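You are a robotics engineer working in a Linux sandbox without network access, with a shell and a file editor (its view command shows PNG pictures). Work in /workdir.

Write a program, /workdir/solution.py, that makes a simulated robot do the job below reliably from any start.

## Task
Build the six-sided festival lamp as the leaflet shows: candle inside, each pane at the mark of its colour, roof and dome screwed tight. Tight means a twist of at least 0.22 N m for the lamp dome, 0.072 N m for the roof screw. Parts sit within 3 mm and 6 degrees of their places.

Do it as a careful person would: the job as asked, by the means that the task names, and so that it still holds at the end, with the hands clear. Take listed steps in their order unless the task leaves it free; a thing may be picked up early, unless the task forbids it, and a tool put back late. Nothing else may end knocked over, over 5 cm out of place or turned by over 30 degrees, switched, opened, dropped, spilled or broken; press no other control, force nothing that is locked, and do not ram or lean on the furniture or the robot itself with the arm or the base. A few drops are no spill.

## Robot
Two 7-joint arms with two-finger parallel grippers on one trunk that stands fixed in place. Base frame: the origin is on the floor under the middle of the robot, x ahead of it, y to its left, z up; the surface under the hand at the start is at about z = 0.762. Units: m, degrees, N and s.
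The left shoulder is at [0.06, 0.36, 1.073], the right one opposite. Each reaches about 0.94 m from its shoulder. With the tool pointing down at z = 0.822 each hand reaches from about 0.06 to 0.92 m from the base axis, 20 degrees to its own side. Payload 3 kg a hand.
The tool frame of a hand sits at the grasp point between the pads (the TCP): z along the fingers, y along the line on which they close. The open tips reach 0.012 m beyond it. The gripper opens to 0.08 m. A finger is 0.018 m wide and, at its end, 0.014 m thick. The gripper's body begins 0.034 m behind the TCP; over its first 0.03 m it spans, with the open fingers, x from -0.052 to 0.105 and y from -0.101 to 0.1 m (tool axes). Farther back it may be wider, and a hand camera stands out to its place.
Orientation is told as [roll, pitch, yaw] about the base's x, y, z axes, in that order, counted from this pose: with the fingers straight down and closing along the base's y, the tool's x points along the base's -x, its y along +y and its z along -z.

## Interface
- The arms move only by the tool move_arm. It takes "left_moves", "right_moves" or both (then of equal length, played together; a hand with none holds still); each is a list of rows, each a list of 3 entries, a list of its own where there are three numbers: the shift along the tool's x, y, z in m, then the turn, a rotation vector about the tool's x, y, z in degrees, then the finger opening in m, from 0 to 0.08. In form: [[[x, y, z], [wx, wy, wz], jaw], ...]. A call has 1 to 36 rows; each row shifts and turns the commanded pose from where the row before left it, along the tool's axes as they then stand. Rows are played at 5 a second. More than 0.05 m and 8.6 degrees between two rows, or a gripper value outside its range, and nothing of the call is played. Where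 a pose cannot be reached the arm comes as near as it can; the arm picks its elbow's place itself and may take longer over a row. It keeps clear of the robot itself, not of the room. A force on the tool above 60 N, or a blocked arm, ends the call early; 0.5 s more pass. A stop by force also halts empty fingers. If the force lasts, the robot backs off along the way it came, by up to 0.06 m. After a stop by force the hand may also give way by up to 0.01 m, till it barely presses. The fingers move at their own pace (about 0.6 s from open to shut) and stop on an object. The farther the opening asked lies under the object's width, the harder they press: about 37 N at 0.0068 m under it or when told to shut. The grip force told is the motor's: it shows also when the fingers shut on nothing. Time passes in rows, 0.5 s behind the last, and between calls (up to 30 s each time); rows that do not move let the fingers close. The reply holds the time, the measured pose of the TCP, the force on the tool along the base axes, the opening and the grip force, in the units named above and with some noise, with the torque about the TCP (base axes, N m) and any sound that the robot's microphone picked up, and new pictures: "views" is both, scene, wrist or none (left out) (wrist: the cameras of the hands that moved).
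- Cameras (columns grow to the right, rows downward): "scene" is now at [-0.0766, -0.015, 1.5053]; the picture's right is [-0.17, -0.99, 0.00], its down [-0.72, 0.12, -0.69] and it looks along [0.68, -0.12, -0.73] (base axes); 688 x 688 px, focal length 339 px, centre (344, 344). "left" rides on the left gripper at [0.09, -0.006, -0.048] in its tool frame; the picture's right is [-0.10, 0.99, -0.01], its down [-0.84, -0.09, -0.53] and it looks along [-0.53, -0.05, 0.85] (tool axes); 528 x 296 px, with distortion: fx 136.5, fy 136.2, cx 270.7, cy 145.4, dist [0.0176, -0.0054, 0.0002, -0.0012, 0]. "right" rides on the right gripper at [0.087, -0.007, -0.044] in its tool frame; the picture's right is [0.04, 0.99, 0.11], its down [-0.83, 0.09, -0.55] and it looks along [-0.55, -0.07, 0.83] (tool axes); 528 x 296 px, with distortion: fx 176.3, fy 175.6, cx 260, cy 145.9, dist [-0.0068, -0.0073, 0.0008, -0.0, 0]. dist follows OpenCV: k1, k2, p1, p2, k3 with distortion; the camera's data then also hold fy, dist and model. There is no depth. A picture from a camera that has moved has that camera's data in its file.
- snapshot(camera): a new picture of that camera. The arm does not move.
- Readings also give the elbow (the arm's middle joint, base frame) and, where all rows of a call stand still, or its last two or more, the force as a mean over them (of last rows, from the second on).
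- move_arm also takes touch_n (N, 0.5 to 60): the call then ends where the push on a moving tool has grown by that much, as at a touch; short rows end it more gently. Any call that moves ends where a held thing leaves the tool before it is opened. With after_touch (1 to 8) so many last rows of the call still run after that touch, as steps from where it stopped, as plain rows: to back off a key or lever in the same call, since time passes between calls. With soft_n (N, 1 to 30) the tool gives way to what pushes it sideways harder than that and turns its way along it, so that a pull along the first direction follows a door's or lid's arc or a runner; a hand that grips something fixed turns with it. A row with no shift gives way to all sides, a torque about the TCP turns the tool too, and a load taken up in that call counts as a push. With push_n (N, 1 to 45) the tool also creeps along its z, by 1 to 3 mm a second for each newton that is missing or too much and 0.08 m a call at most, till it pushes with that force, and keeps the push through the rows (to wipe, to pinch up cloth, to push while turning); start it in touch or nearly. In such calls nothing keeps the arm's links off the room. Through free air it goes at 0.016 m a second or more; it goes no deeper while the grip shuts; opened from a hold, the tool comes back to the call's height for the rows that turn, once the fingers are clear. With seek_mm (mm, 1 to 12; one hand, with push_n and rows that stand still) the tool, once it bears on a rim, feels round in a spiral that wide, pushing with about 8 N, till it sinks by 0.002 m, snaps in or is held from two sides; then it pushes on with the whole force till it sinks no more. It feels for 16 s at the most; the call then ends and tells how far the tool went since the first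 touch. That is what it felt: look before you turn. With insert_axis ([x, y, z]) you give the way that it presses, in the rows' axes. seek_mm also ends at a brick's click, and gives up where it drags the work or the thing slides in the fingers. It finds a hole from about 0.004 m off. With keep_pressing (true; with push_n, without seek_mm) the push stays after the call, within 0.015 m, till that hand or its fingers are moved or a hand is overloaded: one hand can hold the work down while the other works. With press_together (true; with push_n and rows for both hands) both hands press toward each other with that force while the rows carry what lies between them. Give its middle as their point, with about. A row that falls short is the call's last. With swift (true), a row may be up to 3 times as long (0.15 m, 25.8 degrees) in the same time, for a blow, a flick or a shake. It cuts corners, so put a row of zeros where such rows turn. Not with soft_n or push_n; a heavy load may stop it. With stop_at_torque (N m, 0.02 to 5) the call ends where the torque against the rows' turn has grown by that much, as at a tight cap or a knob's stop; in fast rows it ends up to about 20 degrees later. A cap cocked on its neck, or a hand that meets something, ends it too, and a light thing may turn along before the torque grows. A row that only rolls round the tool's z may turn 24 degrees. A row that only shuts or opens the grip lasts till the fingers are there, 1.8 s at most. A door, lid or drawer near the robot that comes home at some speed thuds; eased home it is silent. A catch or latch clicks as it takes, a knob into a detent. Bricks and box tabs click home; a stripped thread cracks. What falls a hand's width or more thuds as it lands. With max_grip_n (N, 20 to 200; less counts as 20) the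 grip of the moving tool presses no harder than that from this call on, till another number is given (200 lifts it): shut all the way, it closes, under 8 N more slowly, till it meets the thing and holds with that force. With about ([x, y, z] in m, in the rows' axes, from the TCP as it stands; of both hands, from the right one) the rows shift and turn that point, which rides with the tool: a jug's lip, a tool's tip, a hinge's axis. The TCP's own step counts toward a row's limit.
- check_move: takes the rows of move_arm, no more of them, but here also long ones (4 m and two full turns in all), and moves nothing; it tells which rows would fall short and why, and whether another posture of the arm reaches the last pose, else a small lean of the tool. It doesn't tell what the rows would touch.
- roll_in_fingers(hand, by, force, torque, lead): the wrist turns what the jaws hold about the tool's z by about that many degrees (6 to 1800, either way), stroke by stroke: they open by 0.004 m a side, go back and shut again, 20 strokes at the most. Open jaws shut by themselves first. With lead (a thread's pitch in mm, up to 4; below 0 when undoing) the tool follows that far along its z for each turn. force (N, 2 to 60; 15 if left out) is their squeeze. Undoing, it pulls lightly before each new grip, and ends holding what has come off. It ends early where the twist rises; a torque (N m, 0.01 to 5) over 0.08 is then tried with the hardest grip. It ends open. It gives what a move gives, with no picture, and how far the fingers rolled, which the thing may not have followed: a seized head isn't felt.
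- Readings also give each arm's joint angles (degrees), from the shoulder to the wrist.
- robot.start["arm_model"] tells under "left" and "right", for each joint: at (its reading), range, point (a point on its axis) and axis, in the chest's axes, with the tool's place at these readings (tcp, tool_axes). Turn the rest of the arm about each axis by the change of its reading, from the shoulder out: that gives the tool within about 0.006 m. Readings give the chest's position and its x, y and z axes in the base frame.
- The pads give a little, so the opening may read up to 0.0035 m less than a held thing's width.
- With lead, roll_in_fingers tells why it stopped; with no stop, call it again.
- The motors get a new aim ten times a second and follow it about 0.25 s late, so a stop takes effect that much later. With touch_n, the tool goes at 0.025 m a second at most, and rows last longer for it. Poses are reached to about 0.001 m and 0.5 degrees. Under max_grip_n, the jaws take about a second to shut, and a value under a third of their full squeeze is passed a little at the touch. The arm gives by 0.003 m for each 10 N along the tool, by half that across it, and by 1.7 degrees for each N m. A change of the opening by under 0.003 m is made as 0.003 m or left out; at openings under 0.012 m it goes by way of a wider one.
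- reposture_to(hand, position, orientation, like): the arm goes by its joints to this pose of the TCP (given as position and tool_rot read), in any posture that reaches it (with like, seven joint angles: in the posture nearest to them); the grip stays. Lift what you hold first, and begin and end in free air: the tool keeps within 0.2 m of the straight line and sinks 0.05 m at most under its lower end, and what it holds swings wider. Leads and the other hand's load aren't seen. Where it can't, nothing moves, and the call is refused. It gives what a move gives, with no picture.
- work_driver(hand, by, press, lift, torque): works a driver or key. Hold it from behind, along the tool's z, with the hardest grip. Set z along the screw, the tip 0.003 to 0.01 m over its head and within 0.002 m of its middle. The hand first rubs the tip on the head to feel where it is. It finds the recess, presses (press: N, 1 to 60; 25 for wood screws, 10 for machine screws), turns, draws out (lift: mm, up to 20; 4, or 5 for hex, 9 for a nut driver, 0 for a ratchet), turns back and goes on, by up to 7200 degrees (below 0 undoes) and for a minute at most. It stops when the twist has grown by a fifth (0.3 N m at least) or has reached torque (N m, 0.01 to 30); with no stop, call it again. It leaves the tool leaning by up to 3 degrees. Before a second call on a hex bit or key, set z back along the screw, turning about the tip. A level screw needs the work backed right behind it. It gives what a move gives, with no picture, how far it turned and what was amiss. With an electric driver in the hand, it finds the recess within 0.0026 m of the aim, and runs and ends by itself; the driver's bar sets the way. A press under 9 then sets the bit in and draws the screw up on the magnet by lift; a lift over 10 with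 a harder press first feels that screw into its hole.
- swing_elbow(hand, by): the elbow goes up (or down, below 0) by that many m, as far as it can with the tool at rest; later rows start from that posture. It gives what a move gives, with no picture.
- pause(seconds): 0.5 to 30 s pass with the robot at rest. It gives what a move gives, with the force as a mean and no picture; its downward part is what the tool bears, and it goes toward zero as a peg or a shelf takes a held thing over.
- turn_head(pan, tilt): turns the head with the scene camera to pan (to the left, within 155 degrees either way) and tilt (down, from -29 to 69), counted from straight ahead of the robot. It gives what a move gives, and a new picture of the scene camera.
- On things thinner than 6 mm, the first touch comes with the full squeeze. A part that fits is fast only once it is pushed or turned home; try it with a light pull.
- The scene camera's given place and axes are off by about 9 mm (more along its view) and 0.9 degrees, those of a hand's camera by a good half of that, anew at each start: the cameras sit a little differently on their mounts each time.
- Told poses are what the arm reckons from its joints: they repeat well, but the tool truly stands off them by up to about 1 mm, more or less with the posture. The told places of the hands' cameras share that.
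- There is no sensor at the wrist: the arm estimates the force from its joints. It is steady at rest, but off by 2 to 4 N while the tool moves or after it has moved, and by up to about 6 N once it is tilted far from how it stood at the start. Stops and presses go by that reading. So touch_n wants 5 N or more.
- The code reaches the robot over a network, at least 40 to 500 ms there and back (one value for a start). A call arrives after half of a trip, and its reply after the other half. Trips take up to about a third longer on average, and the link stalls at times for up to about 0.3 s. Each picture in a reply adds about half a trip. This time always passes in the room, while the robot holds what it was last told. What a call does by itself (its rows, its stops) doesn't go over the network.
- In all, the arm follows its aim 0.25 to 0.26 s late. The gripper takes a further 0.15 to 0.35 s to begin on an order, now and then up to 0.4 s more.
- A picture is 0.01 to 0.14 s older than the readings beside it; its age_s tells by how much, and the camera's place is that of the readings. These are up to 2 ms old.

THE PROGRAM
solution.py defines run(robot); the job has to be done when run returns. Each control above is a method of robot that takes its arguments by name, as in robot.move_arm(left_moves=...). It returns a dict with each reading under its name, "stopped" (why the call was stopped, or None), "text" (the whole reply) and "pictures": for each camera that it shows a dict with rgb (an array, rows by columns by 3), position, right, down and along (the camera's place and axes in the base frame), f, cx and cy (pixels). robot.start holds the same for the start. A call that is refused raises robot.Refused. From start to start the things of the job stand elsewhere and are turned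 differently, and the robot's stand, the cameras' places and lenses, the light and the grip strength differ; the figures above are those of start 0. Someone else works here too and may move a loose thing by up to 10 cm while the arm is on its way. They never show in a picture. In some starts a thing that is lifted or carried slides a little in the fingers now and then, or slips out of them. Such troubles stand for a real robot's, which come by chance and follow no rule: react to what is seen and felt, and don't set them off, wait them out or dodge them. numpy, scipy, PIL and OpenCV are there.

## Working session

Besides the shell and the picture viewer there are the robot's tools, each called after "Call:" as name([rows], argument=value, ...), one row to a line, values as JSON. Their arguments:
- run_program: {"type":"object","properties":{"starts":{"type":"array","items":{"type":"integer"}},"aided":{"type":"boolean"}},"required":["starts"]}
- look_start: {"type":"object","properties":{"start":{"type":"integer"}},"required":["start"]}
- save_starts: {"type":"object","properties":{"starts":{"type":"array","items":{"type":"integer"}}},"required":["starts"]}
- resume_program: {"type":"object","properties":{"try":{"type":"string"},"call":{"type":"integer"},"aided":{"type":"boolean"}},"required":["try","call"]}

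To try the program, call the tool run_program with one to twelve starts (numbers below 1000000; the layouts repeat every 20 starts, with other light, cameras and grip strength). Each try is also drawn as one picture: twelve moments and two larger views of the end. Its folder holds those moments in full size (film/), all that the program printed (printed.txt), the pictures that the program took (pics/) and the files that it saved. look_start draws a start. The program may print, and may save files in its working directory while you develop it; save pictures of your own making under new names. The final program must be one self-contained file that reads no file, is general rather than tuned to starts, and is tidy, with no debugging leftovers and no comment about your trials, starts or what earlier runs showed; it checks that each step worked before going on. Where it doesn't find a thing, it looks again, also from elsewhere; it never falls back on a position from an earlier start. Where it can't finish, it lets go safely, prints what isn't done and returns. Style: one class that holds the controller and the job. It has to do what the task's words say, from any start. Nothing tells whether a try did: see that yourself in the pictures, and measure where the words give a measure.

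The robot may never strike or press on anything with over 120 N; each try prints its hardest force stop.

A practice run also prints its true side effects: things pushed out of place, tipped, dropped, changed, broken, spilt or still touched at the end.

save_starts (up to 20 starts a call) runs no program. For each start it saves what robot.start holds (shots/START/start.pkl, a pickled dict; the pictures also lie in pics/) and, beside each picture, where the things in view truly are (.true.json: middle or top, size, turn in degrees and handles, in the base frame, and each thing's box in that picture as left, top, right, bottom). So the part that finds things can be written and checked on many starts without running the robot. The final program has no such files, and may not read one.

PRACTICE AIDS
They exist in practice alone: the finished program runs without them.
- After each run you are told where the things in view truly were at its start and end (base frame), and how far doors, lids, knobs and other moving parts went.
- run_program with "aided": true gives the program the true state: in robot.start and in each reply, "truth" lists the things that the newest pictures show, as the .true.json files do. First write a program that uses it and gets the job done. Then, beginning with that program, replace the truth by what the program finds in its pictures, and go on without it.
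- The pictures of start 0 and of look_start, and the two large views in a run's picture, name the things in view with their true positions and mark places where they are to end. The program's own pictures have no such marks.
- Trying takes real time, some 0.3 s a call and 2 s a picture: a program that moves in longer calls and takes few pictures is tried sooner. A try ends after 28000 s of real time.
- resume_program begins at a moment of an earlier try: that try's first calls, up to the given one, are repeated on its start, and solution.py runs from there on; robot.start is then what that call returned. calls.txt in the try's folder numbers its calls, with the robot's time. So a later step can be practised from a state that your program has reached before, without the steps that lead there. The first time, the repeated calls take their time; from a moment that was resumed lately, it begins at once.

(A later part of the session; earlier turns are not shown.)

```bash
cd /workdir && cat src/70_handle.py src/80_job.py
```

```text
    # ------------------------------------------------------------ taking and putting

    def approach(self, hand, target, options, height, without=(), bias=0.0):
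        """Hovers over the best of some tool poses, given in a target's axes, and measures target and load there.

        Returns the number of that pose, once the target is seen where it was taken to be.
        """
        for _ in range(4):
            before = target.pose
            best = self.choose(hand, before @ options, [target, *without], bias)
            place = before @ options[best]
            if self.room(hand, place[None], [target, *without])[0] < -1:
                raise RuntimeError(f"there is no room for the {hand} hand at the {target.name}")
            hover = pose(z=height) @ place if self.held(hand) else place @ pose(z=-height)
            views = [self.picture_beside(hand, hover)]
            self.travel(hand, hover)
            views.append(self.picture(hand))
            for part in self.held(hand):
                self.gauge(part, views)
            self.track(target, views)
            if abs(carry(target.pose - before, target.shape.corners)).max() < 8:
                return best
        raise RuntimeError(f"the {target.name} doesn't stay where it was seen")

    def take(self, hand, part, options, height, width, bias):
        """Shuts the fingers on a part, in the best of some tool poses in its axes. Near the board it creeps."""
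        best = self.approach(hand, part, np.array(options), height, self.under(part), bias)
        grasp, opening = part.pose @ options[best], self.openings[hand]
        self.settle(hand, grasp @ pose(z=6 - height))
        low = grasp[2, 3] < self.board[2, 3] + STAND_TOP + 16
        if self.move(hand, *[grasp @ pose(z=-0.7 * gap) for gap in range(12 * low, -1, -1)], stride=3, touch_n=5):
            self.lift(hand, 0.7)
        short = -(inv(grasp) @ self.tool(hand))[2, 3]
        if short < 8:
            self.grip(hand, 0, max_grip_n=part.force)
        if abs(self.jaw(hand) - width) > 2.5:
            self.misses.append(grasp)
            self.grip(hand, opening)
            self.move(hand, grasp @ pose(z=-height), stride=10)
            raise RuntimeError(f"the fingers missed the {part.name}")
        part.spot, part.pose, part.hand = part.pose, pose(z=short) @ inv(options[best]), hand

    def take_by_top(self, hand, part):
        self.openings[hand] = part.opening
        grasps = list(product(part.grasps, part.shifts))
        self.take(hand, part, [pose(z=part.height, yaw=yaw) @ pose(shift) @ DOWN for yaw, shift in grasps],
                  part.shape.top + 24 - part.height, part.width, [-abs(shift) / 20 for _, shift in grasps])

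    def take_fallen(self, hand, part):
        """Takes a lying part across its width. Its foot is taken to be the end nearer to where it stood."""
        width = np.ptp(part.shape.corners[:, 0]) - 0.7
        self.openings[hand] = width + 11
        self.take(hand, part, part.holds, 45, width,
                  [-apart(part.pose @ hold @ pose(50), part.spot) / 400 for hold in part.holds])

    def hand_over(self, part):
        """The left hand offers a part that it holds across, and the right hand takes it by its top."""
        if part.pose[0, 2] > 0:
            part.pose = part.pose @ pose(z=part.shape.top, pitch=180)
        self.travel("left", pose(430, 60, self.board[2, 3] + 250, roll=45) @ inv(part.pose))
        self.gauge(part, [self.picture("left")])
        spot, held = part.spot, part.pose
        part.pose, part.hand = self.where(part), None
        try:
            self.take_by_top("right", part)
        finally:
            part.spot = spot
            if not part.hand:
                part.pose, part.hand = held, "left"
        self.grip("left", 80)
        self.move("left", self.tool("left") @ pose(z=-80), stride=20)
        self.park("left")

    def pick(self, hand, part):
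        """Takes a part and lifts it, unless a hand has it already. A long one that lies ends in the right hand."""
        self.locate(hand, part)
        long = part.shape.top > 60
        if not part.hand:
            hand = "left" if self.lies(part) and long else hand
            self.make_way(hand)
            (self.take_fallen if self.lies(part) else self.take_by_top)(hand, part)
            part.source = self.tool(hand)
            self.lift(hand, 75, stride=12)
        if self.lies(part) and long:
            self.hand_over(part)

    @staticmethod
    def lies(part):
        """Whether a part lies on its side, on the board or in the fingers."""
        return abs(part.pose[2, 2]) < 0.72

    def under(self, part):
        """The holder, if a part stands in it."""
        if part.pose is None or self.holder.pose is None:
            return []
        return [self.holder] * bool((abs(inv(self.holder.pose) @ part.pose)[:2, 3] < HOLDER.corners.max(0)[:2]).all())

    def aim(self, part, target, seats, height):
        """Brings a held part over one of its possible seats, given in a target's axes. Returns that seat."""
        self.locate(OTHER[part.hand], target)
        self.make_way(part.hand)
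        seats = np.array(seats)
        return seats[self.approach(part.hand, target, seats @ inv(part.pose), height, self.built())]

    def bring(self, part, place):
        self.settle(part.hand, place @ inv(part.pose), part.pose[:3, 3])

    def lower(self, part, goal, gap, step, tolerance=2.5):
        """Lowers a held part into its place; where it lands on a rim, it tries a step or two to each side."""
        rings = [lathe((step * ring, 0), sides=max(1, 6 * ring)) for ring in range(3)]
        for x, y, _ in np.vstack(rings):
            self.bring(part, pose(x, y, gap) @ goal)
            self.lift(part.hand, -gap - 4, stride=1.5, touch_n=6)
            above = (self.where(part) - goal)[2, 3]
            if above < tolerance:
                return
            gap = above + 2.5
            self.lift(part.hand, 2.5)
        raise RuntimeError(f"the {part.name} doesn't go into its place")

    def let_go(self, part, seat=None):
        """Opens the fingers and draws them up and off a part. With a seat, the part now belongs to the lamp."""
        hand = part.hand
        part.pose, part.hand, part.seat = self.where(part), None, seat
        self.grip(hand, part.opening)
        self.lift(hand, part.shape.top + 30 - part.height, stride=15)

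    def seated(self, part, views):
        """Whether pictures show a part in its seat."""
        part.pose = self.frame.pose @ part.seat
        score, place = self.rate(part, views, part.pose, (1, 1, 1, 0.5, 0.5, 1))
        return score > 0.33 and abs(carry(place - part.pose, part.shape.core)).max() < 3

    def confirm(self, hand, part):
        """Makes sure that a part that was let go stands in its seat. One that clings to a pad is held again."""
        if not (self.seated(part, [self.picture_beside(hand, self.tool(hand))])
                or self.seated(part, self.look_at_lamp(hand))):
            part.spot, part.pose, part.seat = part.pose, None, None
            self.grip(hand, 0)
            if self.jaw(hand) > 1.5:
                part.pose, part.hand = inv(pose(z=part.height) @ DOWN), hand
            raise RuntimeError(f"the {part.name} isn't in its seat")

    def put_back(self, part):
        """Sets a held part down where it was taken."""
        self.travel(part.hand, pose(z=120) @ part.source)
        self.move(part.hand, part.source, stride=2, touch_n=6)
        self.let_go(part)

    # ------------------------------------------------------------ the job

    def fit_candle(self):
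        self.pick("right", self.candle)
        seat = self.aim(self.candle, self.frame, [pose(z=BASE_TOP, yaw=yaw) for yaw in range(0, 360, 30)], 122)
        goal = self.frame.pose @ seat
        self.bring(self.candle, pose(z=115) @ goal)
        self.lower(self.candle, goal, 14, 1.3)
        self.let_go(self.candle, seat)
        self.confirm("right", self.candle)

    def plan_pane(self):
        """The next side, the pane of its colour for it and the hand, so that no arm has to stretch.

        The sides go in the leaflet's order, but a fallen pane waits while there is no room to take it.
        """
        def free(pane):
            return not self.lies(pane) or self.room("left", pane.pose @ pane.holds, [pane, *self.stands]).max() > 0.8

        def strain(pane, side, hand):
            ends = pose(z=130) @ self.where(pane), self.board @ SIDES[side] @ pose(SLOT_RADIUS, z=235)
            return (max(EASY_STRETCH, *(self.stretch(hand, pose(*end[:3, 3]) @ DOWN) for end in ends))
                    - EASY_STRETCH + 2 - SIDE[hand]) ** 3

        panes = [pane for pane in self.panes if pane.seat is None]
        for pane in panes:
            self.locate("left", pane)
        panes = [pane for pane in panes if pane.hand] or list(filter(free, panes)) or panes
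        tone = next(pane.tone for side in self.empty for pane in panes if pane.tone == self.marks[side])
        sides = [side for side in self.empty if self.marks[side] == tone]
        pane = min(permutations(pane for pane in panes if pane.tone == tone),
                   key=lambda order: sum(min(strain(*pair, hand) for hand in SIDE) for pair in zip(order, sides)))[0]
        return sides[0], pane, min(SIDE, key=lambda hand: strain(pane, sides[0], hand))

    def fit_pane(self):
        side, pane, hand = self.plan_pane()
        self.pick(hand, pane)
        hand = pane.hand
        seats = [SIDES[side] @ pose(SLOT_RADIUS, 0, BASE_TOP, yaw) for yaw in (90, 270)]
        seat = self.aim(pane, self.frame, seats, 120)
        try:
            self.thread(pane, seat)
        except RuntimeError:
            self.lift(hand, self.frame.pose[2, 3] + 230 - self.tool(hand)[2, 3], stride=8)
            raise
        self.let_go(pane, seat)
        self.confirm(hand, pane)
        self.empty.remove(side)

    def thread(self, pane, seat):
        """Slides a pane down its grooves: tilted, a corner first against a post without insert, then upright."""
        hand, mouth = pane.hand, self.frame.pose @ seat @ pose(z=POST_TOP - BASE_TOP)
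        way = min((way for way in (1, -1) if abs(carry(seat, (25 * way, 0, 0))[1]) < 50),
                  key=lambda way: self.stretch(hand, mouth @ pose(30 * way) @ inv(pane.pose)))
        corner = np.array([25.5 * way, 0, 0])

        def leaning(offset, depth, tilt):
            return mouth @ pose(offset * way, 0, -depth) @ turn((0, tilt * way, 0), corner) @ inv(pane.pose)

        def reached(depth):
            x, _, z = carry(inv(mouth) @ self.where(pane), corner) - corner
            if -z < depth:
                raise RuntimeError(f"the {pane.name} catches {-z:.0f} mm down its grooves")
            return x * way

        self.settle(hand, leaning(-2.5, -5, 7), carry(pane.pose, corner))
        self.move(hand, leaning(-2.5, 3, 7), stride=3, touch_n=6)
        reached(1.3)
        self.move(hand, leaning(1.5, 3, 7), stride=1, touch_n=6)
        self.lift(hand, -5.5, stride=1, touch_n=8)
        offset = reached(6)
        self.move(hand, *[leaning(offset, 8.5, tilt) for tilt in (5, 3, 1, 0)], touch_n=8)
        self.move(hand, leaning(offset + 0.5, 20, 0), stride=2, touch_n=8)
        offset = reached(18) - 0.3
        self.move(hand, leaning(offset, 98, 0), stride=5, touch_n=10)
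        reached(95)
        self.move(hand, leaning(offset, 111, 0), stride=2, touch_n=8)
        reached(POST_TOP - BASE_TOP - 2.5)

    def inspect(self):
        """Looks at all that is in the frame, before the roof hides it."""
        views = self.look_at_lamp("right")
        for part in self.built():
            if not self.seated(part, views):
                raise RuntimeError(f"the {part.name} isn't in its seat")

    def fit_roof(self):
        self.pick("right", self.roof)
        seat = self.aim(self.roof, self.frame, [pose(z=ROOF_SEAT, yaw=yaw) for yaw in (0, 180)], 30)
        self.lower(self.roof, self.frame.pose @ seat, 11, 1.0)
        self.let_go(self.roof, seat)
        self.confirm("right", self.roof)

    def stand_screw(self, screw):
        """Stands a held screw in a free hole of the roof; one that lay on its side goes in from the front right.

        Returns its pose in the roof's axes.
        """
        free = [post for post in SCREW_POSTS if all(apart(post, part.seat) > 1 for part in self.built())]
        post, yaws = (free[-1], (140, 150, 165, 180)) if self.lies(screw) else (free[0], range(0, 360, 30))
        hole = inv(self.roof.seat) @ post @ pose(z=POST_TOP - 1)
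        seat = self.aim(screw, self.roof, [hole @ pose(yaw=yaw) for yaw in yaws], 22)
        self.lower(screw, self.roof.pose @ seat, 9, 0.8)
        self.let_go(screw)
        return seat

    def start_screw(self, screw):
        """Gives a screw its first turn with the fingers, and tries it with a light pull."""
        hand = "right"
        self.pick(hand, screw)
        seat = self.stand_screw(screw)
        goal = self.roof.pose @ seat
        grasp = pose(*carry(goal, (0, 0, 21)), 45) @ DOWN
        self.travel(hand, pose(z=24) @ grasp)
        self.settle(hand, grasp)
        self.call("roll_in_fingers", hand=hand, by=360, force=15, lead=0.8)
        self.grip(hand, 0, max_grip_n=screw.force)
        screw.pose, screw.hand = inv(grasp) @ goal, hand
        if not self.lift(hand, 3, stride=0.5, touch_n=4):
            self.lift(hand, 20, stride=5)
            raise RuntimeError("the screw's thread didn't take")
        self.let_go(screw, self.roof.seat @ seat)

    def drive_screw(self, screw):
        hand = "right"
        self.pick(hand, self.driver)
        head = inv(self.roof.seat) @ screw.seat @ pose(z=13)
        seat = self.aim(self.driver, self.roof, [head @ pose(yaw=yaw) for yaw in range(0, 360, 30)], 16)
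        self.bring(self.driver, self.roof.pose @ seat @ pose(z=5))
        stopped = self.call("work_driver", hand=hand, by=7200, press=12, lift=4)
        tip = (inv(self.frame.pose) @ self.where(self.driver))[2, 3]
        self.lift(hand, 25, stride=4)
        if "twist" not in (stopped or "") or tip > 128.5:
            raise RuntimeError("the screw isn't tight yet")

    def return_driver(self):
        if not self.driver.hand:
            self.pick("right", self.driver)
        seat = self.aim(self.driver, self.block, [pose(z=6, yaw=heading(inv(self.block.pose) @ self.driver.spot))], 80)
        goal = self.block.pose @ seat
        self.lower(self.driver, goal, 70, 2.0, 4)
        self.let_go(self.driver)

    def fit_dome(self):
        self.pick("right", self.dome)
        seat = self.aim(self.dome, self.roof, [pose(z=14, yaw=yaw) for yaw in range(0, 360, 30)], 38)
        self.lower(self.dome, self.roof.pose @ seat, 26, 1.2)

    def tighten_dome(self):
        """Rolls the dome down its thread, then twists it on while pressing, so that the lamp stays put."""
        hand, dome = "right", self.dome
        if not dome.hand:
            self.travel(hand, pose(*carry(dome.pose, (0, 0, dome.height + 40)), 45) @ DOWN)
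            self.lift(hand, -40, stride=3, touch_n=6)
        dome.pose, dome.hand = self.roof.pose @ pose(z=10), None
        for _ in range(4):
            if self.call("roll_in_fingers", hand=hand, by=1080, force=20, lead=1.25, torque=0.3):
                break
        self.openings[hand] = dome.opening
        self.rest(hand, 3)
        free = self.reply[hand + "_ft_torque"][2]
        self.grip(hand, 0, max_grip_n=200)
        self.rest(hand, 8, push_n=25)
        for _ in range(30):
            self.call("move_arm", right_moves=[[[0, 0, 0], [0, 0, 1], 0]] + 5 * [[[0, 0, 0], [0, 0, 0], 0]], push_n=25)
            twist = self.reply[hand + "_ft_torque"][2] - free
            if twist > 0.45:
                break
        self.grip(hand, dome.opening)
        self.lift(hand, 50, stride=15)
        if twist <= 0.45:
            raise RuntimeError("the dome isn't tight yet")

    def check_dome(self):
        """Looks whether the dome has come all the way down on the roof."""
        views = self.look_around("right", self.dome.pose[:3, 3], 200)
        self.track(self.roof, views)
        score, place = max((self.rate(self.dome, views, self.roof.pose @ pose(z=11, yaw=yaw), (1, 1, 2, 1, 1, 8))
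                            for yaw in (0, 10, 20)), key=itemgetter(0))
        self.checked = score, (inv(self.roof.pose) @ place)[2, 3], lean(place)
        if score < 0.3 or (inv(self.roof.pose) @ place)[2, 3] > 12.5 or lean(place) > 4:
            raise RuntimeError("the dome doesn't sit on the roof")

    def withdraw(self, hand):
        """Puts back what a hand still holds, and takes it clear."""
        for part in self.held(hand):
            self.put_back(part)
        self.park(hand)

    def steps(self):
        return [("finding the parts", self.survey), ("the candle", self.fit_candle),
                *[(f"pane {number + 1}", self.fit_pane) for number in range(6)],
                ("checking the frame", self.inspect), ("the roof", self.fit_roof),
                *[(f"{verb} screw {number}", step, screw)
                  for verb, step in (("starting", self.start_screw), ("tightening", self.drive_screw))
                  for number, screw in enumerate(self.screws, 1)],
                ("putting the screwdriver back", self.return_driver),
                ("the dome", self.fit_dome), ("tightening the dome", self.tighten_dome),
                ("checking the dome", self.check_dome)]

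    def attempt(self, name, step, *arguments):
        for _ in range(6):
            try:
                step(*arguments)
                return True
            except (RuntimeError, self.robot.Refused) as trouble:
                print(f"Trouble with {name}: {trouble}")
        return False

    def build(self):
        steps = self.steps()
        while steps and self.attempt(*steps[0]):
            steps.pop(0)
        for hand in ("right", "left"):
            self.attempt(f"clearing the {hand} hand", self.withdraw, hand)
        print("Not done: " + ", ".join(step[0] for step in steps) if steps else "The lamp is built.")


def run(robot):
    LampBuilder(robot).build()
```

```bash
cd /workdir && cat src/60_look.py dev/hook.py dev/ed.py
```

```text
    # ------------------------------------------------------------ looking about

    def picture(self, hand):
        self.rest(hand, views="wrist")
        return next(view for view in self.views if view.name == hand)

    def picture_from(self, hand, place):
        """A picture from a tool pose, or from as near to it as reach and room allow."""
        while self.room(hand, self.within_reach(hand, place)[None])[0] < 2:
            place = pose(z=10) @ place
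        self.travel(hand, self.within_reach(hand, place))
        return self.picture(hand)

    def picture_beside(self, hand, place):
        """A picture from a little round to the freer side of a tool pose, drawn back to see past the load."""
        back = sum(part.bulk for part in self.held(hand))
        sides = np.array([place @ pose(0, 20 * way, -15, 40 * way) @ pose(-back) for way in (1, -1)])
        return self.picture_from(hand, sides[self.merits(hand, sides, enough=2).argmax()])

    def look_around(self, hand, point, distance, yaws=(0, 80, 160)):
        """Pictures of a point from several sides."""
        places = [pose(yaw=-SIDE[hand] * yaw) @ DOWN for yaw in yaws]
        aim = carry(self.cameras[hand].mount, (0, 0, distance))
        return [self.picture_from(hand, pose(*point - carry(place, aim)) @ place) for place in places]

    def look_at_lamp(self, hand):
        """Pictures of the lamp from several sides, from which the frame is measured anew."""
        self.make_way(hand)
        self.locate(hand, self.frame)
        views = self.look_around(hand, carry(self.frame.pose, (0, 0, 60)), 250, (130, 60, -10))
        self.track(self.frame, views)
        return views

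    def scan(self, part, views, spot, reach, fallen=False):
        """Searches pictures for a part that stands, or lies, within reach of a spot. Returns a score and pose."""
        steps = np.arange(-reach, reach + 1, part.grid * (1.6 if fallen else 1))
        origin = pose(*spot[:2, 3], self.board[2, 3], heading(self.board))
        if part.seat is not None:
            poses = spread_out(origin, steps, steps, [0], self.frame.turns, [part.seat])
        elif fallen:
            rests = [toppled(part.shape, *angles) for angles in part.falls]
            poses = spread_out(origin, steps, steps, 2 * np.array(part.levels), range(0, 360, 12), rests)
        else:
            poses = spread_out(origin, steps, steps, part.levels, part.turns)
        spots = carry(inv(self.board), poses[:, :3, 3])[:, :2]
        poses[(abs(spots - BOARD_MIDDLE) > BOARD_HALF).any(1), 2, 3] -= BOARD_THICKNESS
        before_leaflet = spots[:, 0] < max(LEAFLET[0, 0], spots[:, 0].min() + 10)
        return self.search(part, views, poses[before_leaflet], FALLEN_SLACK if fallen else part.slack)

    def locate(self, hand, part):
        """If a part's place isn't known, looks around where it was last, then from other places over the board.

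        It has to show from two sides, and what is doubtful gets a closer look.
        """
        def guesses(spot, distance, reach):
            views = self.look_around(hand, np.r_[spot[:2, 3], self.board[2, 3] + 20], distance)
            found = [self.scan(part, views, spot, reach, fallen) for fallen in sorted({False, bool(part.falls)})]
            return [(score * (sum(self.tone_score(part, [view], place[None])[0] > 0.1 for view in views) > 1), place)
                    for score, place in found]

        if part.pose is not None:
            return
        self.make_way(hand)
        spots = [self.board @ pose(x, y) for x in (-130, 40) for y in range(-360, 361, 180)]
        for spot in [part.spot] + sorted(spots, key=lambda spot: apart(spot, part.spot))[:4]:
            found = guesses(spot, part.distance, 80 + part.distance / 4)
            for score, place in sorted(found, key=itemgetter(0), reverse=True):
                if abs(score - part.least) < 0.13:
                    found = guesses(place @ pose(z=part.shape.top / 2), 0.65 * part.distance, 10 * part.grid)
                if self.accept(part, *found):
                    return
        raise RuntimeError(f"the {part.name} is nowhere to be seen")

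    def track(self, part, views):
        """Measures a part anew, where it stood or else nearby. What is built goes along with its part."""
        fallen = lean(part.pose) > 12
        slack = BUILT_SLACK if part.seat is not None else FALLEN_SLACK if fallen else part.slack
        score, place = self.scan(part, views, part.pose, 110, fallen)
        score -= 0.1 * (apart(place, part.pose) > 10)
        found = self.accept(part, self.rate(part, views, part.pose, slack), (score, place))
        if found and part.seat is None:
            found = self.rate(part, views[-1:], part.pose, BUILT_SLACK)[0] > 0.7 * part.least
        if not found:
            part.spot, part.pose = part.pose, None
            raise RuntimeError(f"the {part.name} isn't where it was seen")
        if part.seat is not None:
            lamp = part.pose @ inv(part.seat)
            for other in self.built():
                other.pose = lamp @ other.seat

    def gauge(self, part, views):
        """Measures how a part sits in the fingers: as it was taken, or slid down and turned between the pads."""
        pivot = 0, 0, np.clip(carry(part.pose, part.shape.corners)[:, 2].min(), 0, 10)
        slides = spread_out(pose(), [0], [0], part.grid * np.arange(-2, 9) / 2,
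                            rests=[turn((0, tilt, 0), pivot) for tilt in range(-24, 25, 2)])
        # A thin part is seen end-on, so its distance from the camera is best left as it was taken.
        slack = 0.1 if self.jaw(part.hand) < 10 else 1.5, 0.4, 1.5, 0.4, 1, 1.5
        slid = self.search(part, views, slides @ part.pose, slack, 3)
        self.accept(part, self.rate(part, views, part.pose, slack), slid)

    def built(self):
        return [part for part in self.parts if part.seat is not None]

    def find_frame(self):
        """Finds the frame roughly with the head camera; between looks, the hands get out of the way."""
        poses = spread_out(pose(), np.arange(350, 800, 6), np.arange(-350, 300, 6), np.arange(670, 900, 30),
                           self.frame.turns)
        for pan in (0, -15, 15, None):
            views = [view for view in self.views if view.name == "scene"]
            if views and self.accept(self.frame, self.search(self.frame, views, poses, (30, 30, 30, 0.1, 0.1, 8), 16)):
                self.board = self.frame.pose
                return
            if pan is not None:
                for hand in SIDE:
                    self.move(hand, pose(450, 430 * SIDE[hand], max(1150, self.tool(hand)[2, 3])) @ DOWN)
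                self.call("turn_head", pan=pan, tilt=47)
        raise RuntimeError("the frame is nowhere to be seen")

    def calibrate(self, hand, close, far):
        """Finds how a hand's camera sits and its colour cast from the fingers, then refines both it and the frame."""
        camera = self.cameras[hand]
        shifts = spread_out(pose(), *[np.arange(-20, 21, 2.0)] * 3)
        scores = sum(self.edge_score(finger, [view], shifts @ finger.pose, 0.7)
                     + 0.3 * self.tone_score(finger, [view], shifts @ finger.pose)
                     for view in close + far for finger in self.fingers(view.jaw))
        self.remount(camera, np.r_[-shifts[scores.argmax(), :3, 3], 0, 0, 0])
        poses = spread_out(self.frame.pose, *[np.arange(-44, 45, 4)] * 3, range(-8, 9, 4))
        self.frame.pose = poses[self.edge_score(self.frame, close, poses, 3).argmax()].astype(float)
        for views in (close, close, close + far):
            score = self.fit(self.frame, views, (20, 20, 20, 0.05, 0.05, 5), camera=camera)
        if score < self.frame.least:
            raise RuntimeError(f"the {hand} camera doesn't see the frame well")
        self.board = self.frame.pose
        backs = [carry(view.tool @ finger.pose, box([9], [11.5], (-2, 1, 4)))
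                 for view in close for finger in self.fingers(view.jaw)]
        grey = np.median(np.vstack([self.sample(view.image, self.project(view, points)[0])
                                    for view, points in zip(np.repeat(close, 2), backs)]), axis=0)
        camera.white = grey / grey.mean()

    def read_marks(self, views):
        """The colour of the mark at each side of the frame."""
        tones = [pane.tone for pane in self.panes]
        votes = np.zeros((6, 6))
        for view, (number, side) in product(views, enumerate(SIDES)):
            points = carry(self.frame.pose @ side, box((68, 71), range(-12, 13, 6), [BASE_TOP]))
            _, rows, columns, _ = self.pixels_of(view, points[self.in_sight(view, points + (0, 0, 1))])
            votes[number] += [self.tone_map(view, tone)[rows, columns].sum() for tone in tones]
        sides, choices = linear_sum_assignment(-votes)
        if (votes[sides, choices] < np.maximum(votes.max(1) / 2, 3)).any():
            raise RuntimeError("the marks' colours are unclear")
        return [tones[choice] for choice in choices]

    def survey(self):
        """Finds the frame, its marks and the loose parts, and sets up the hands' cameras."""
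        self.find_frame()
        loose = {"right": [self.driver, self.block, self.candle, self.roof, self.dome, self.holder], "left": self.panes}
        of_frame = []
        for hand in SIDE:
            self.make_way(hand)
            self.openings[hand] = 80
            far = self.look_around(hand, carry(self.board, (-20, 220 * SIDE[hand], 50)), 340)
            self.openings[hand] = 40
            close = self.look_around(hand, carry(self.board, (0, 0, 60)), 250, (160, 90, 20, -50))
            self.calibrate(hand, close, far)
            of_frame += close
            for part in loose[hand]:
                part.spot, part.pose = self.board @ pose(-20, 250 * SIDE[hand]), None
            for part in loose[hand]:
                self.accept(part, self.scan(part, far, part.spot, 190))
                self.locate(hand, part)
        for stand in self.stands:
            self.accept(stand, self.scan(stand, far, self.board @ pose(-20, 250), 160))
        self.marks = self.read_marks(of_frame)
        for screw in self.screws:
            screw.spot = self.holder.pose


# ======== DEV HOOK (not part of the final program)
import pickle as _pk, sys as _sys, time as _time, traceback as _tb
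RESUME = None
STOP_AFTER = None
DROPS = ()
def _six(T): return np.r_[T[:3,3],Rotation.from_matrix(T[:3,:3]).as_euler('xyz',degrees=True)].round(1).tolist()
class _Spy:
    def __init__(s, robot): s.r=robot; s.start=robot.start; s.Refused=robot.Refused; s.n=0; s.log=open('log.txt','w'); s.rec=[]; s.keep('start',{},robot.start); s.truth=robot.start.get('truth')
    def say(s,*a): print(*a,file=s.log,flush=True)
    def keep(s,name,kw,rep):
        r=dict(rep); r['pictures']={c:{k:v for k,v in p.items() if k!='rgb'} for c,p in (rep.get('pictures') or {}).items()}; s.rec.append((name,kw,r))
    def __getattr__(s,name):
        f=getattr(s.r,name)
        def g(**kw):
            s.n+=1; st=[x.name for x in _tb.extract_stack()[:-1] if x.name not in('call','w','run','build','attempt','<module>','<listcomp>','step','_run_code','_run_module_as_main','move','rest')][-4:]
            try: rep=f(**kw)
            except s.Refused as e: s.say(s.n,name,'REFUSED',e); s.rec.append((name,kw,None)); raise
            s.keep(name,kw,rep); s.truth=rep.get('truth') or s.truth
            if name=='check_move':
                if 'short' in rep['text']: s.say(s.n,'check',rep['text'][:150])
                return rep
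            h=kw.get('hand') or ('left' if 'left_moves' in kw else 'right')
            x=' | '.join(x for x in rep['text'].split('\n') if not x.startswith(('t:','left_','right_','chest','head','pictures','truth','left joints','right joints','stops so'))).replace("the force on the tool changed by as much as was asked; the commanded pose now lies on the row's line, as far along as the tool got",'TOUCH')
            s.say(s.n,f"t{rep['t']:.0f}",h[0],'>'.join(st),(np.array(rep[h+'_position'])*1000).round(1).tolist(),rep[h+'_tool_rot'],'F',rep[h+'_contact_force'],'Mz',rep[h+'_ft_torque'][2],f"w{rep[h+'_grip_width']*1000:.1f}",'PIC' if rep.get('pictures') else '',x[:330])
            return rep
        return g
def run(robot):
    spy=_Spy(robot); b=LampBuilder(spy); t0=_time.time(); sc=[]
    def true(p):
        key={'screw':'roof screw','roof':'lamp roof','screwdriver':'electric cross screwdriver'}.get(p.name,p.name.replace(' pane',' mosaic pane'))
        T=[t for t in spy.truth or [] if t['name'].endswith(key) and 'foot_top_z' in t]
        if not T or p.pose is None: return ''
        W=b.where(p); z=p.shape.corners[:,2].max()/2 if p.name!='screwdriver' else 153; c=carry(W,(0,0,z)); t=min(T,key=lambda t:norm(np.array(t['centre'])*1000-c))
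        return f"err {(c-np.array(t['centre'])*1000).round(1).tolist()} yaw {(heading(W)-t['yaw']+45)%90-45:.1f} lean {lean(W):.1f}/{t['tilt']}"
    def wrap(name):
        f=getattr(b,name)
        def w(p,*a,**k):
            r=f(p,*a,**k); spy.say('    search',p.name,'HELD' if p.hand else '',r,[round(float(x[0]),2) for x in a],_six(p.pose) if p.pose is not None else None,true(p)); return r
        setattr(b,name,w)
    wrap('accept')
    steps=b.steps(); att=b.attempt; first=0
    if RESUME:
        S=_pk.load(open(RESUME,'rb')); first=S.pop('_k'); spy.n=S.pop('_n')
        for p,q in zip(b.parts,S.pop('_parts')): p.__dict__.update(q)
        b.__dict__.update(S)
    names=[s[0] for s in steps]; b.steps=lambda: steps[first:STOP_AFTER]
    def attempt(name,*a):
        if name in names:
            k=spy.k=names.index(name); S={x:getattr(b,x) for x in b.__dict__ if x in('cameras','openings','board','marks','empty')}
            _pk.dump({**S,'_k':k,'_n':spy.n,'_parts':[{x:getattr(p,x) for x in('pose','hand','spot','seat','source')} for p in b.parts]},open(f'state{k}.pkl','wb'))
            spy.say(f'=== {k} {name} (call {spy.n})')
        r=att(name,*a)
        for x in('votes','checked'):
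            if hasattr(b,x): spy.say('   ',x,np.array(getattr(b,x)).tolist()); delattr(b,x)
        if name==names[0]: spy.say('   ',b.marks,[(h,b.cameras[h].error.round(1).tolist(),b.cameras[h].white.round(2).tolist()) for h in SIDE])
        return r
    b.attempt=attempt; spy.k=first
    lift0=b.lift; dropped=set()
    def lift(h,height,**kw):
        k=spy.k
        if height==75 and k in DROPS and k not in dropped and not b.lies(b.held(h)[0]):
            dropped.add(k); rng=np.random.default_rng(); p=b.held(h)[0]; lift0(h,30,**kw)
            if p.name=='screw': b.move(h,pose(rng.uniform(8,40),rng.uniform(-20,20),25)@b.tool(h)@pose(yaw=rng.uniform(-30,60))@pose(pitch=rng.choice([-25,25])))
            else: b.move(h,b.tool(h)@pose(0,0,-5,roll=rng.choice([-1,1])*(rng.uniform(1.5,3) if p.name!='candle' else 32)))
            b.openings[h]=p.opening; b.rest(h,2); lift0(h,25,**kw); b.openings[h]=0; b.rest(h,6)
        return lift0(h,height,**kw)
    b.lift=lift
    import builtins
    globals()['print']=lambda *a,**k: builtins.print(*a,**k) if k else (builtins.print(f'[{spy.n}]',*a),spy.say('!!!',*a))
    try: globals()['experiment'](b,spy) if 'experiment' in globals() else b.build()
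    except Exception: print(_tb.format_exc()[-900:])
    finally:
        _pk.dump(spy.rec,open('rec.pkl','wb')); print(f"sim {b.reply['t']:.0f}s real {_time.time()-t0:.0f}s")
import glob
def sub(a,b):
    hits=[f for f in glob.glob('/workdir/src/*.py')+['/workdir/dev/hook.py'] if a in open(f).read()]
    assert len(hits)==1 and open(hits[0]).read().count(a)==1,(hits,a[:80])
    s=open(hits[0]).read(); open(hits[0],'w').write(s.replace(a,b))
def method(name,text):
    "replace a whole method (text may be empty or hold several)"
    import re
    for f in glob.glob('/workdir/src/*.py'):
        s=open(f).read(); m=re.search(r'^(    @staticmethod\n)?    def '+name+r'\(.*?(?=^\n    def |^\n    @|^\n    # ---|^\n\ndef |\Z)',s,re.S|re.M)
        if m: open(f,'w').write(s[:m.start()]+text.lstrip('\n')+s[m.end()+(not text):]); return
    raise KeyError(name)
```

```bash
cd /workdir && cat dev/t32.py dev/t27.py; python dev/t32.py 040; for r in 25 33; do cat runs/040_start$r/printed.txt | cut -c1-250 | head -20; done
```

```text
import pickle,numpy as np,sys,glob
np.set_printoptions(linewidth=200,suppress=True)
for run in sorted(sum([glob.glob(f'/workdir/runs/{a}*') for a in sys.argv[1:]],[])):
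    R=pickle.load(open(run+'/rec.pkl','rb')); o=[]
    for h in ('left','right'):
        J=np.array([r[h+'_joint angles'] for _,_,r in R if r and 'left_position' in r]); o.append(' '.join(f'{a:.0f}..{b:.0f}' for a,b in zip(J.min(0),J.max(0))))
    print(run[14:],' | '.join(o))
print(R[0][2]['arm_model']['left']['range'],R[0][2]['arm_model']['right']['range'])
import pickle,sys,numpy as np
R=pickle.load(open(f'/workdir/runs/{sys.argv[1]}/rec.pkl','rb')); seen=[]
for i,(n,kw,r) in enumerate(R):
    for t in (r or {}).get('truth') or []:
        c=np.array(t['centre'])*1000
        if t['name'].endswith(sys.argv[2]) and all(np.linalg.norm(c-s)>2.5 for s in seen): seen.append(c); print(i,c,t.get('tilt'),t.get('yaw'))
040_start21 -74..49 -30..63 -58..61 58..138 -50..11 30..81 -147..84 | -39..47 -20..57 -42..55 69..145 -39..9 18..79 -156..100
040_start22 -73..68 -55..49 -63..112 86..160 -47..47 28..89 -168..98 | -133..54 -58..53 -56..118 106..174 -46..78 11..88 -165..92
040_start23 -134..55 -40..51 -59..118 76..146 -51..9 32..88 -144..88 | -133..41 -26..53 -41..118 83..155 -48..10 21..89 -159..103
040_start25 -142..73 -59..42 -64..119 109..155 -50..6 31..91 -136..95 | -37..42 -38..14 -34..11 124..150 -12..8 26..69 -152..89
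040_start29 -109..60 -60..57 -66..130 46..133 -41..48 45..87 -132..97 | -96..38 -34..49 -49..121 82..170 -52..41 5..68 -172..97
040_start33 -141..53 -44..62 -60..124 100..163 -64..15 33..89 -143..96 | -11..38 -30..16 -25..16 115..154 -9..8 29..72 -151..92
[[-164.0, 164.0], [-99.0, 99.0], [-164.0, 164.0], [6.0, 174.0], [-164.0, 164.0], [-33.0, 179.0], [-209.0, 119.0]] [[-164.0, 164.0], [-99.0, 99.0], [-164.0, 164.0], [6.0, 174.0], [-164.0, 164.0], [-33.0, 179.0], [-209.0, 119.0]]
[97] Trouble with pane 2: it found no way there; nothing moved
[98] Trouble with pane 2: it found no way there; nothing moved
[99] Trouble with pane 2: it found no way there; nothing moved
[100] Trouble with pane 2: it found no way there; nothing moved
[101] Trouble with pane 2: it found no way there; nothing moved
[102] Trouble with pane 2: it found no way there; nothing moved
[109] Not done: pane 2, pane 3, pane 4, pane 5, pane 6, checking the frame, the roof, starting screw 1, starting screw 2, tightening screw 1, tightening screw 2, putting the screwdriver back, the dome, tightening the dome, checking the dome
[109] sim 251s real 263s
[159] Trouble with pane 4: it found no way there; nothing moved
[160] Trouble with pane 4: it found no way there; nothing moved
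[193] Trouble with pane 5: it found no way there; nothing moved
[194] Trouble with pane 5: it found no way there; nothing moved
[195] Trouble with pane 5: it found no way there; nothing moved
[196] Trouble with pane 5: it found no way there; nothing moved
[197] Trouble with pane 5: it found no way there; nothing moved
[198] Trouble with pane 5: it found no way there; nothing moved
[205] Not done: pane 5, pane 6, checking the frame, the roof, starting screw 1, starting screw 2, tightening screw 1, tightening screw 2, putting the screwdriver back, the dome, tightening the dome, checking the dome
[205] sim 400s real 500s
```

```bash
cd /workdir && cat src/30_see.py src/35_find.py
```

```text
class LampBuilder:
    def __init__(self, robot):
        self.robot = robot
        self.cameras = {}
        self.openings = dict.fromkeys(SIDE, 80)
        self.board = None
        self.marks = []
        self.empty = list(PANE_ORDER)
        self.misses = []
        round_slack = (8, 8, 0.7, 0.1, 0.1, 0.1)
        self.frame = thing("frame", FRAME, "dark", turns=range(-24, 25, 8), seat=pose(), least=0.48)
        self.candle = thing("candle", CANDLE, "pale", grid=4, slack=round_slack, height=76, opening=56, width=37.5,
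                            force=25, falls=[(90, 0)], holds=[across(pose(z=height)) for height in (15, 28)])
        self.panes = [thing(tone + " pane", PANE, tone, grid=4, turns=range(0, 180, 10), slack=(6, 6, 1, 2.5, 2.5, 10),
                            height=94, grasps=(0, 180), opening=22, width=4,
                            falls=[(90, 0), (78, 0), (60, 0), (40, 0), (20, 0), (86, 20), (86, -20)],
                            holds=[across(end @ pose(z=height), tilt) for end in (pose(), pose(z=PANE.top, pitch=180))
                                   for height in (32, 42, 22, 52, 12) for tilt in (0, 13, -13, 26, -26)])
                      for tone in 2 * ("red", "yellow", "blue")]
        self.roof = thing("roof", ROOF, "wood", grid=6, turns=range(0, 60, 6), guises=(60, 120),
                          height=24.5, opening=40, width=15.6, bulk=90)
        self.screws = [thing("screw", SCREW, "steel", grid=1.5, levels=(0, 9), slack=round_slack, least=0.4,
                             distance=150, height=19, shifts=(0, 4, -4, 7.5, -7.5), opening=18, width=7.7, force=25,
                             falls=[(76, 0)], holds=[across(pose(z=11, pitch=180), -14) @ pose(7.5, 0, 2)])
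                       for _ in SCREW_POSTS]
        self.dome = thing("dome", DOME, "brass", turns=(0, 15), least=0.38,
                          height=55, opening=45, width=25.8, bulk=40)
        self.driver = thing("screwdriver", DRIVER, "green", turns=range(0, 180, 15), levels=[6], guises=[90], least=0.4,
                            slack=(8, 8, 1, 1.5, 1.5, 10),
                            height=198, grasps=(90, 270), opening=70, width=42.2, force=200)
        self.block = thing("tool block", BLOCK, "wood", turns=range(0, 180, 10))
        self.holder = thing("screw holder", HOLDER, "russet", grid=4, turns=range(0, 180, 15))
        self.stands = [thing("pane stand", STAND, "russet", grid=3, least=0.5) for _ in self.panes]
        self.parts = [self.frame, self.driver, self.block, self.candle, self.roof, self.dome, self.holder,
                      *self.panes, *self.screws, *self.stands]
        self.note(robot.start)

    # ------------------------------------------------------------ pictures

    def note(self, reply):
        """Takes in a reply's readings and pictures."""
        self.reply = reply
        self.views = [self.view(name, picture) for name, picture in (reply.get("pictures") or {}).items()]
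        return reply

    def tool(self, hand):
        roll, pitch, yaw = self.reply[hand + "_tool_rot"]
        return pose(*np.multiply(self.reply[hand + "_position"], 1000), yaw, pitch, roll) @ DOWN

    def view(self, name, picture):
        told = pose(*np.multiply(picture["position"], 1000))
        told[:3, :3] = Rotation.from_matrix(np.c_[picture["right"], picture["down"], picture["along"]]).as_matrix()
        if name not in self.cameras:
            mount = inv(self.tool(name)) @ told if name in SIDE else np.eye(4)
            self.cameras[name] = SimpleNamespace(told=mount, mount=mount, error=np.zeros(6), white=np.ones(3))
        camera = self.cameras[name]
        image = cv2.GaussianBlur(np.asarray(picture["rgb"], np.float32), (0, 0), 0.6)
        slopes = [cv2.Scharr(image, -1, *order, scale=1 / 32) for order in ((1, 0), (0, 1))]
        return SimpleNamespace(
            name=name, camera=camera, tool=told @ inv(camera.told), image=image, slopes=slopes, maps={},
            grain=np.percentile(norm(slopes[0], axis=2), 40), jaw=1000 * self.reply.get(name + "_grip_width", 0),
            lens=np.r_[picture["f"], picture.get("fy", picture["f"]), picture["cx"] - 0.5, picture["cy"] - 0.5,
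                       picture.get("dist", np.zeros(5))].tolist())

    @staticmethod
    def project(view, points):
        """The pixels of points, and which of them lie in the picture."""
        x, y, z = np.moveaxis(carry(inv(view.tool @ view.camera.mount).astype(points.dtype), points), -1, 0)
        x, y = x / np.maximum(z, 1), y / np.maximum(z, 1)
        fx, fy, cx, cy, k1, k2, p1, p2, k3 = view.lens
        r2 = np.minimum(x * x + y * y, 5)
        gain = 1 + r2 * (k1 + r2 * (k2 + r2 * k3))
        u = fx * (x * gain + 2 * p1 * x * y + p2 * (r2 + 2 * x * x)) + cx
        v = fy * (y * gain + 2 * p2 * x * y + p1 * (r2 + 2 * y * y)) + cy
        rows, columns = view.image.shape[:2]
        return np.stack([u, v], -1), (z > 10) & (r2 < 3) & (u > 3) & (u < columns - 4) & (v > 3) & (v < rows - 4)

    @staticmethod
    def sample(image, pixels):
        grid = pixels.reshape(len(pixels), -1, 2).astype(np.float32)
        return cv2.remap(image, grid, None, cv2.INTER_CUBIC).reshape(*pixels.shape[:-1], -1)

    @staticmethod
    def fingers(jaw):
        return [thing("finger", FINGER, "dark", pose=pose(yaw=yaw) @ pose(y=jaw / 2), hand=True) for yaw in (0, 180)]

    @staticmethod
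    def seen_at(part, view):
        return view.tool @ part.pose if part.hand else part.pose

    @staticmethod
    def hidden(model, eye, points):
        """Which points a model hides from an eye, all in the model's axes."""
        rays = points - eye
        ways, result = unit(rays), np.zeros(len(points), bool)
        for planes, (centre, radius) in zip(model.planes, model.balls):
            centre = centre - eye
            near = np.flatnonzero(~result & (centre @ centre - (ways @ centre) ** 2 < radius ** 2))
            if len(near):
                rate = rays[near] @ planes[:, :3].T + 1e-9
                cross = -(planes[:, :3] @ eye + planes[:, 3] + 0.1) / rate
                result[near] = np.where(rate < 0, cross, 0).max(1) < np.where(rate > 0, cross, 1).min(1)
        return result

    def facing(self, model, eye):
        """The numbers of a model's edge points that show as edges from an eye in the model's axes."""
        first, second = (((eye - model.points) * normals).sum(1) > 0 for normals in (model.first, model.second))
        shown = np.flatnonzero((first ^ second) | (first & model.sharp))
        return shown[~self.hidden(model, eye, model.points[shown])]

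    def in_sight(self, view, points, without=None):
        """Which points lie in the picture with no known thing before them."""
        clear = self.project(view, points)[1]
        eye = (view.tool @ view.camera.mount)[:3, 3]
        things = [part for part in self.parts
                  if part.pose is not None and part.hand in (None, view.name) and part is not without]
        for thing in things + self.fingers(view.jaw) * (view.name in SIDE):
            back = inv(self.seen_at(thing, view))
            clear[clear] = ~self.hidden(thing.shape, carry(back, eye), carry(back, points[clear]))
        return clear

    def outline(self, view, part):
        """The points on a part's edges that a view shows, and the edges' directions."""
        model, place = part.shape, self.seen_at(part, view)
        shown = self.facing(model, (inv(place) @ view.tool @ view.camera.mount)[:3, 3])
        shown = shown[self.in_sight(view, carry(place, model.points[shown]), without=part)]
        return carry(place, model.points[shown]), model.tangents[shown] @ place[:3, :3].T

    def match(self, view, points, tangents, reach):
        """For each edge point: the normal in the picture, and how far along it the picture's edge lies."""
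        pixels = self.project(view, points)[0]
        along = unit(self.project(view, points + 0.1 * tangents)[0] - pixels)
        normals = along[:, ::-1] * [1, -1]
        steps = np.arange(-np.ceil(reach) - 0.5, np.ceil(reach) + 0.6, 0.5)
        line = pixels[:, None] + steps[:, None] * normals[:, None]
        slopes = np.stack([self.sample(slope, line) for slope in view.slopes], -1)
        across = norm(np.einsum("nscd,nd->nsc", slopes, normals), axis=2)
        aslant = norm(np.einsum("nscd,nd->nsc", slopes, along), axis=2)[:, 1:-1]
        before, here, after = across[:, :-2], across[:, 1:-1], across[:, 2:]
        peaks = (here > before) & (here >= after) & (here > 1.7 * aslant) & (here > 2.5 * view.grain)
        best = np.arange(len(points)), (peaks * np.sqrt(here) * np.exp(-(steps[1:-1] / reach) ** 2)).argmax(1)
        bend = np.minimum(before[best] - 2 * here[best] + after[best], -1e-6)
        offsets = steps[best[1] + 1] + 0.25 * (before[best] - after[best]) / bend
        return pixels, normals, np.where(peaks[best], offsets, 1e3), here[best] / view.grain

    def equations(self, view, part, pivot, reach):
        """How a part's edges move in a view with its pose and the camera's errors, and how far they should."""
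        points, tangents = self.outline(view, part)
        if not len(points):
            return np.zeros((0, 12)), np.zeros(0), np.zeros(0)
        pixels, normals, offsets, contrast = self.match(view, points, tangents, reach)
        push = np.stack([((self.project(view, points + step)[0] - pixels) * normals).sum(1)
                         for step in 0.01 * np.eye(3)], 1) / 0.01
        in_tool, push_in_tool = carry(inv(view.tool), points), push @ view.tool[:3, :3]
        if part.hand:
            points, push = in_tool, push_in_tool
        rates = np.c_[push, np.radians(np.cross(points - pivot, push)), -push_in_tool,
                      -np.radians(np.cross(in_tool - view.camera.mount[:3, 3], push_in_tool))]
        crowd = cKDTree(np.c_[pixels, 3 * abs(normals)])
        weights = contrast ** 2 / (contrast ** 2 + 25) / crowd.query_ball_point(crowd.data, 2.0, return_length=True)
        return rates, offsets, weights

    @staticmethod
    def remount(camera, error):
        camera.error = error
        camera.mount = pose(*error[:3]) @ turn(error[3:], camera.told[:3, 3]) @ camera.told

    def fit(self, part, views, slack, reach=3.0, camera=None):
        """Lays a part's edges on the pictures' edges, within the slack of its six freedoms.

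        With a camera, that camera's mount is fitted too. Returns the share of edges found.
        """
        start = part.pose
        pivot = np.zeros(3) if part.hand else start[:3, 3]
        spread = np.r_[slack, CAMERA_SLACK if camera else np.full(6, 1e-6)]
        state = np.r_[np.zeros(6), camera.error if camera else np.zeros(6)]
        for reach in np.r_[np.geomspace(reach, 1.5, int(3 + reach)), 1.5, 1.5]:
            found = [self.equations(view, part, pivot + state[:3], reach) for view in views]
            score = np.mean(np.r_[[0] * 8, abs(np.concatenate([offsets for _, offsets, _ in found])) < 0.9])
            if camera:
                for view in views:
                    for finger in self.fingers(view.jaw):
                        rates, offsets, weights = self.equations(view, finger, 0, 2 * reach)
                        found.append((rates * (np.arange(12) >= 6) / 2, offsets / 2, weights / 2))
            rates, offsets, weights = map(np.concatenate, zip(*found))
            step = np.zeros(12)
            for _ in range(4):
                trust = 4 * weights * (offsets < 100) / (1 + (3 * (offsets - rates @ step) / reach) ** 2) ** 1.5
                step = np.linalg.solve(rates.T * trust @ rates + np.diag(spread ** -2.0),
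                                       rates.T * trust @ offsets - state / spread ** 2)
            state = state + step
            part.pose = pose(*state[:3]) @ turn(state[3:6], pivot) @ start
            if camera:
                self.remount(camera, state[6:])
        return score

    # ------------------------------------------------------------ finding things

    @staticmethod
    def tone_map(view, tone):
        """Which pixels of a view have a tone. Steel is told by its glints."""
        if tone not in view.maps:
            hsv = cv2.cvtColor(view.image / view.camera.white.astype(np.float32), cv2.COLOR_RGB2HSV)
            hsv[..., 0] = (hsv[..., 0] + 60) % 360 - 60
            hsv[..., 2] /= np.median(hsv[..., 2])
            view.maps[tone] = ((hsv >= TONES[tone][0]) & (hsv <= TONES[tone][1])).all(2)
            if tone == "steel":
                blue = view.image[..., 2]
                glints = view.maps[tone] & (blue > 1.2 * cv2.medianBlur(np.uint8(blue), 31))
                view.maps[tone] = cv2.dilate(np.uint8(glints), np.ones((7, 7))) > 0
        return view.maps[tone]

    @staticmethod
    def edge_map(view):
        """For each of eight directions, each pixel's distance from the nearest edge that runs that way."""
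        if "edges" not in view.maps:
            channel = np.hypot(*view.slopes).argmax(2)[..., None]
            dx, dy = (np.take_along_axis(slope, channel, 2)[..., 0] * 50 / view.grain for slope in view.slopes)
            edges = cv2.Canny(dx.astype(np.int16), dy.astype(np.int16), 110, 190, L2gradient=True) > 0
            way = np.arctan2(dx, -dy) * 8 / np.pi
            view.maps["edges"] = np.array([
                cv2.distanceTransform(np.uint8(~edges | (abs((way - k + 4) % 8 - 4) > 1)), cv2.DIST_L2, 3)
                for k in range(8)])
        return view.maps["edges"]

    def pixels_of(self, view, points):
        pixels, inside = self.project(view, points)
        columns, rows = np.moveaxis(np.where(inside[..., None], pixels + 0.5, 0).astype(np.int32), -1, 0)
        return pixels, rows, columns, inside

    def tone_score(self, part, views, poses):
        """For each pose: the share of the part's core that has its tone."""
        hits = count = 0
        for view in views:
            places = np.float32(view.tool @ poses if part.hand else poses)
            _, rows, columns, inside = self.pixels_of(view, carry(places, part.shape.core))
            if len(poses) == 1:
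                inside = self.in_sight(view, carry(places[0], part.shape.core), without=part)[None]
            hits = hits + (self.tone_map(view, part.tone)[rows, columns] & inside).sum(1)
            count = count + inside.sum(1)
        return hits / (count + 2)

    def edge_score(self, part, views, poses, blur):
        """For each pose: how well the part's outline lies, within a blur in mm, on edges of its direction."""
        hits, count = np.zeros((2, len(poses)))
        for view in views:
            places = np.float32(view.tool @ poses if part.hand else poses)
            eyes = np.einsum("nji,nj->ni", places[:, :3, :3], (view.tool @ view.camera.mount - places)[:, :3, 3])
            aspects = np.round(3 * unit(eyes - part.shape.core.mean(0))) @ [1, 7, 49]
            for aspect in np.unique(aspects):
                group = np.flatnonzero(aspects == aspect)
                shown = thinned(self.facing(part.shape, eyes[group].mean(0)), 48)
                points, tangents = part.shape.points[shown], part.shape.tangents[shown]
                for some in np.array_split(group, 1 + len(group) // 5000):
                    pixels, rows, columns, inside = self.pixels_of(view, carry(places[some], points))
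                    along = self.project(view, carry(places[some], points + tangents))[0] - pixels
                    way = np.round(np.arctan2(along[..., 1], along[..., 0]) * (8 / np.pi)).astype(np.int32)
                    width = 1 + blur * view.lens[0] / norm(eyes[some], axis=1)[:, None]
                    close = [np.exp(-(self.edge_map(view)[(way + k) % 8, rows, columns] / width) ** 2) for k in (0, 4)]
                    hits[some] += ((close[0] - close[1] / 2) * inside).sum(1)
                    count[some] += inside.sum(1)
        return hits / (count + 15)

    def vacant(self, part, poses):
        """Which poses of a part don't run into a known one of its kind."""
        taken = [carry(twin.pose, part.shape.core) for twin in self.parts
                 if twin.name == part.name and twin is not part and twin.pose is not None]
        gaps, _ = cKDTree(np.reshape(taken, (-1, 3))).query(carry(poses, part.shape.core))
        return gaps.min(-1) > 2.5 * part.grid

    def rate(self, part, views, place, slack):
        """Fits a part from a first guess, without keeping the result. Returns its score and pose."""
        known, part.pose = part.pose, place.astype(float)
        score = self.fit(part, views, slack)
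        if not part.hand:
            score *= min(1, 0.4 + self.tone_score(part, views, part.pose[None])[0])
        place, part.pose = part.pose, known
        return score * self.vacant(part, place), place

    def search(self, part, views, poses, slack, tries=8):
        """Fits a part at the likeliest of many poses. Returns the best score and pose."""
        tones = np.concatenate([self.tone_score(part, views, some) for some in np.array_split(poses, 8)])
        keep = tones >= 0.55 * tones.max()
        poses, results = poses[keep], []
        scores = self.edge_score(part, views, poses, 0.6 * part.grid) * (1 + tones[keep]) * self.vacant(part, poses)
        middles = carry(poses, part.shape.core.mean(0))
        for _ in range(tries):
            best = scores.argmax()
            scores[norm(middles - middles[best], axis=1) < 1.8 * part.grid] = -np.inf
            results.append(self.rate(part, views, poses[best], slack))
        _, place = max(results, key=itemgetter(0))
        if part.seat is None and not part.hand:
            results += [self.rate(part, views, place @ pose(yaw=yaw), slack) for yaw in (0, *part.guises)]
        return max(results, key=itemgetter(0))

    @staticmethod
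    def accept(part, likely, *others):
        """Takes the better of one or two scores and poses, if it is good enough. The likely one has a head start."""
        good = [(score * favour, place) for (score, place), favour in zip((likely, *others), (1.15, 1))
                if score > part.least]
        if good:
            part.pose = max(good, key=itemgetter(0))[1]
        return bool(good)
```

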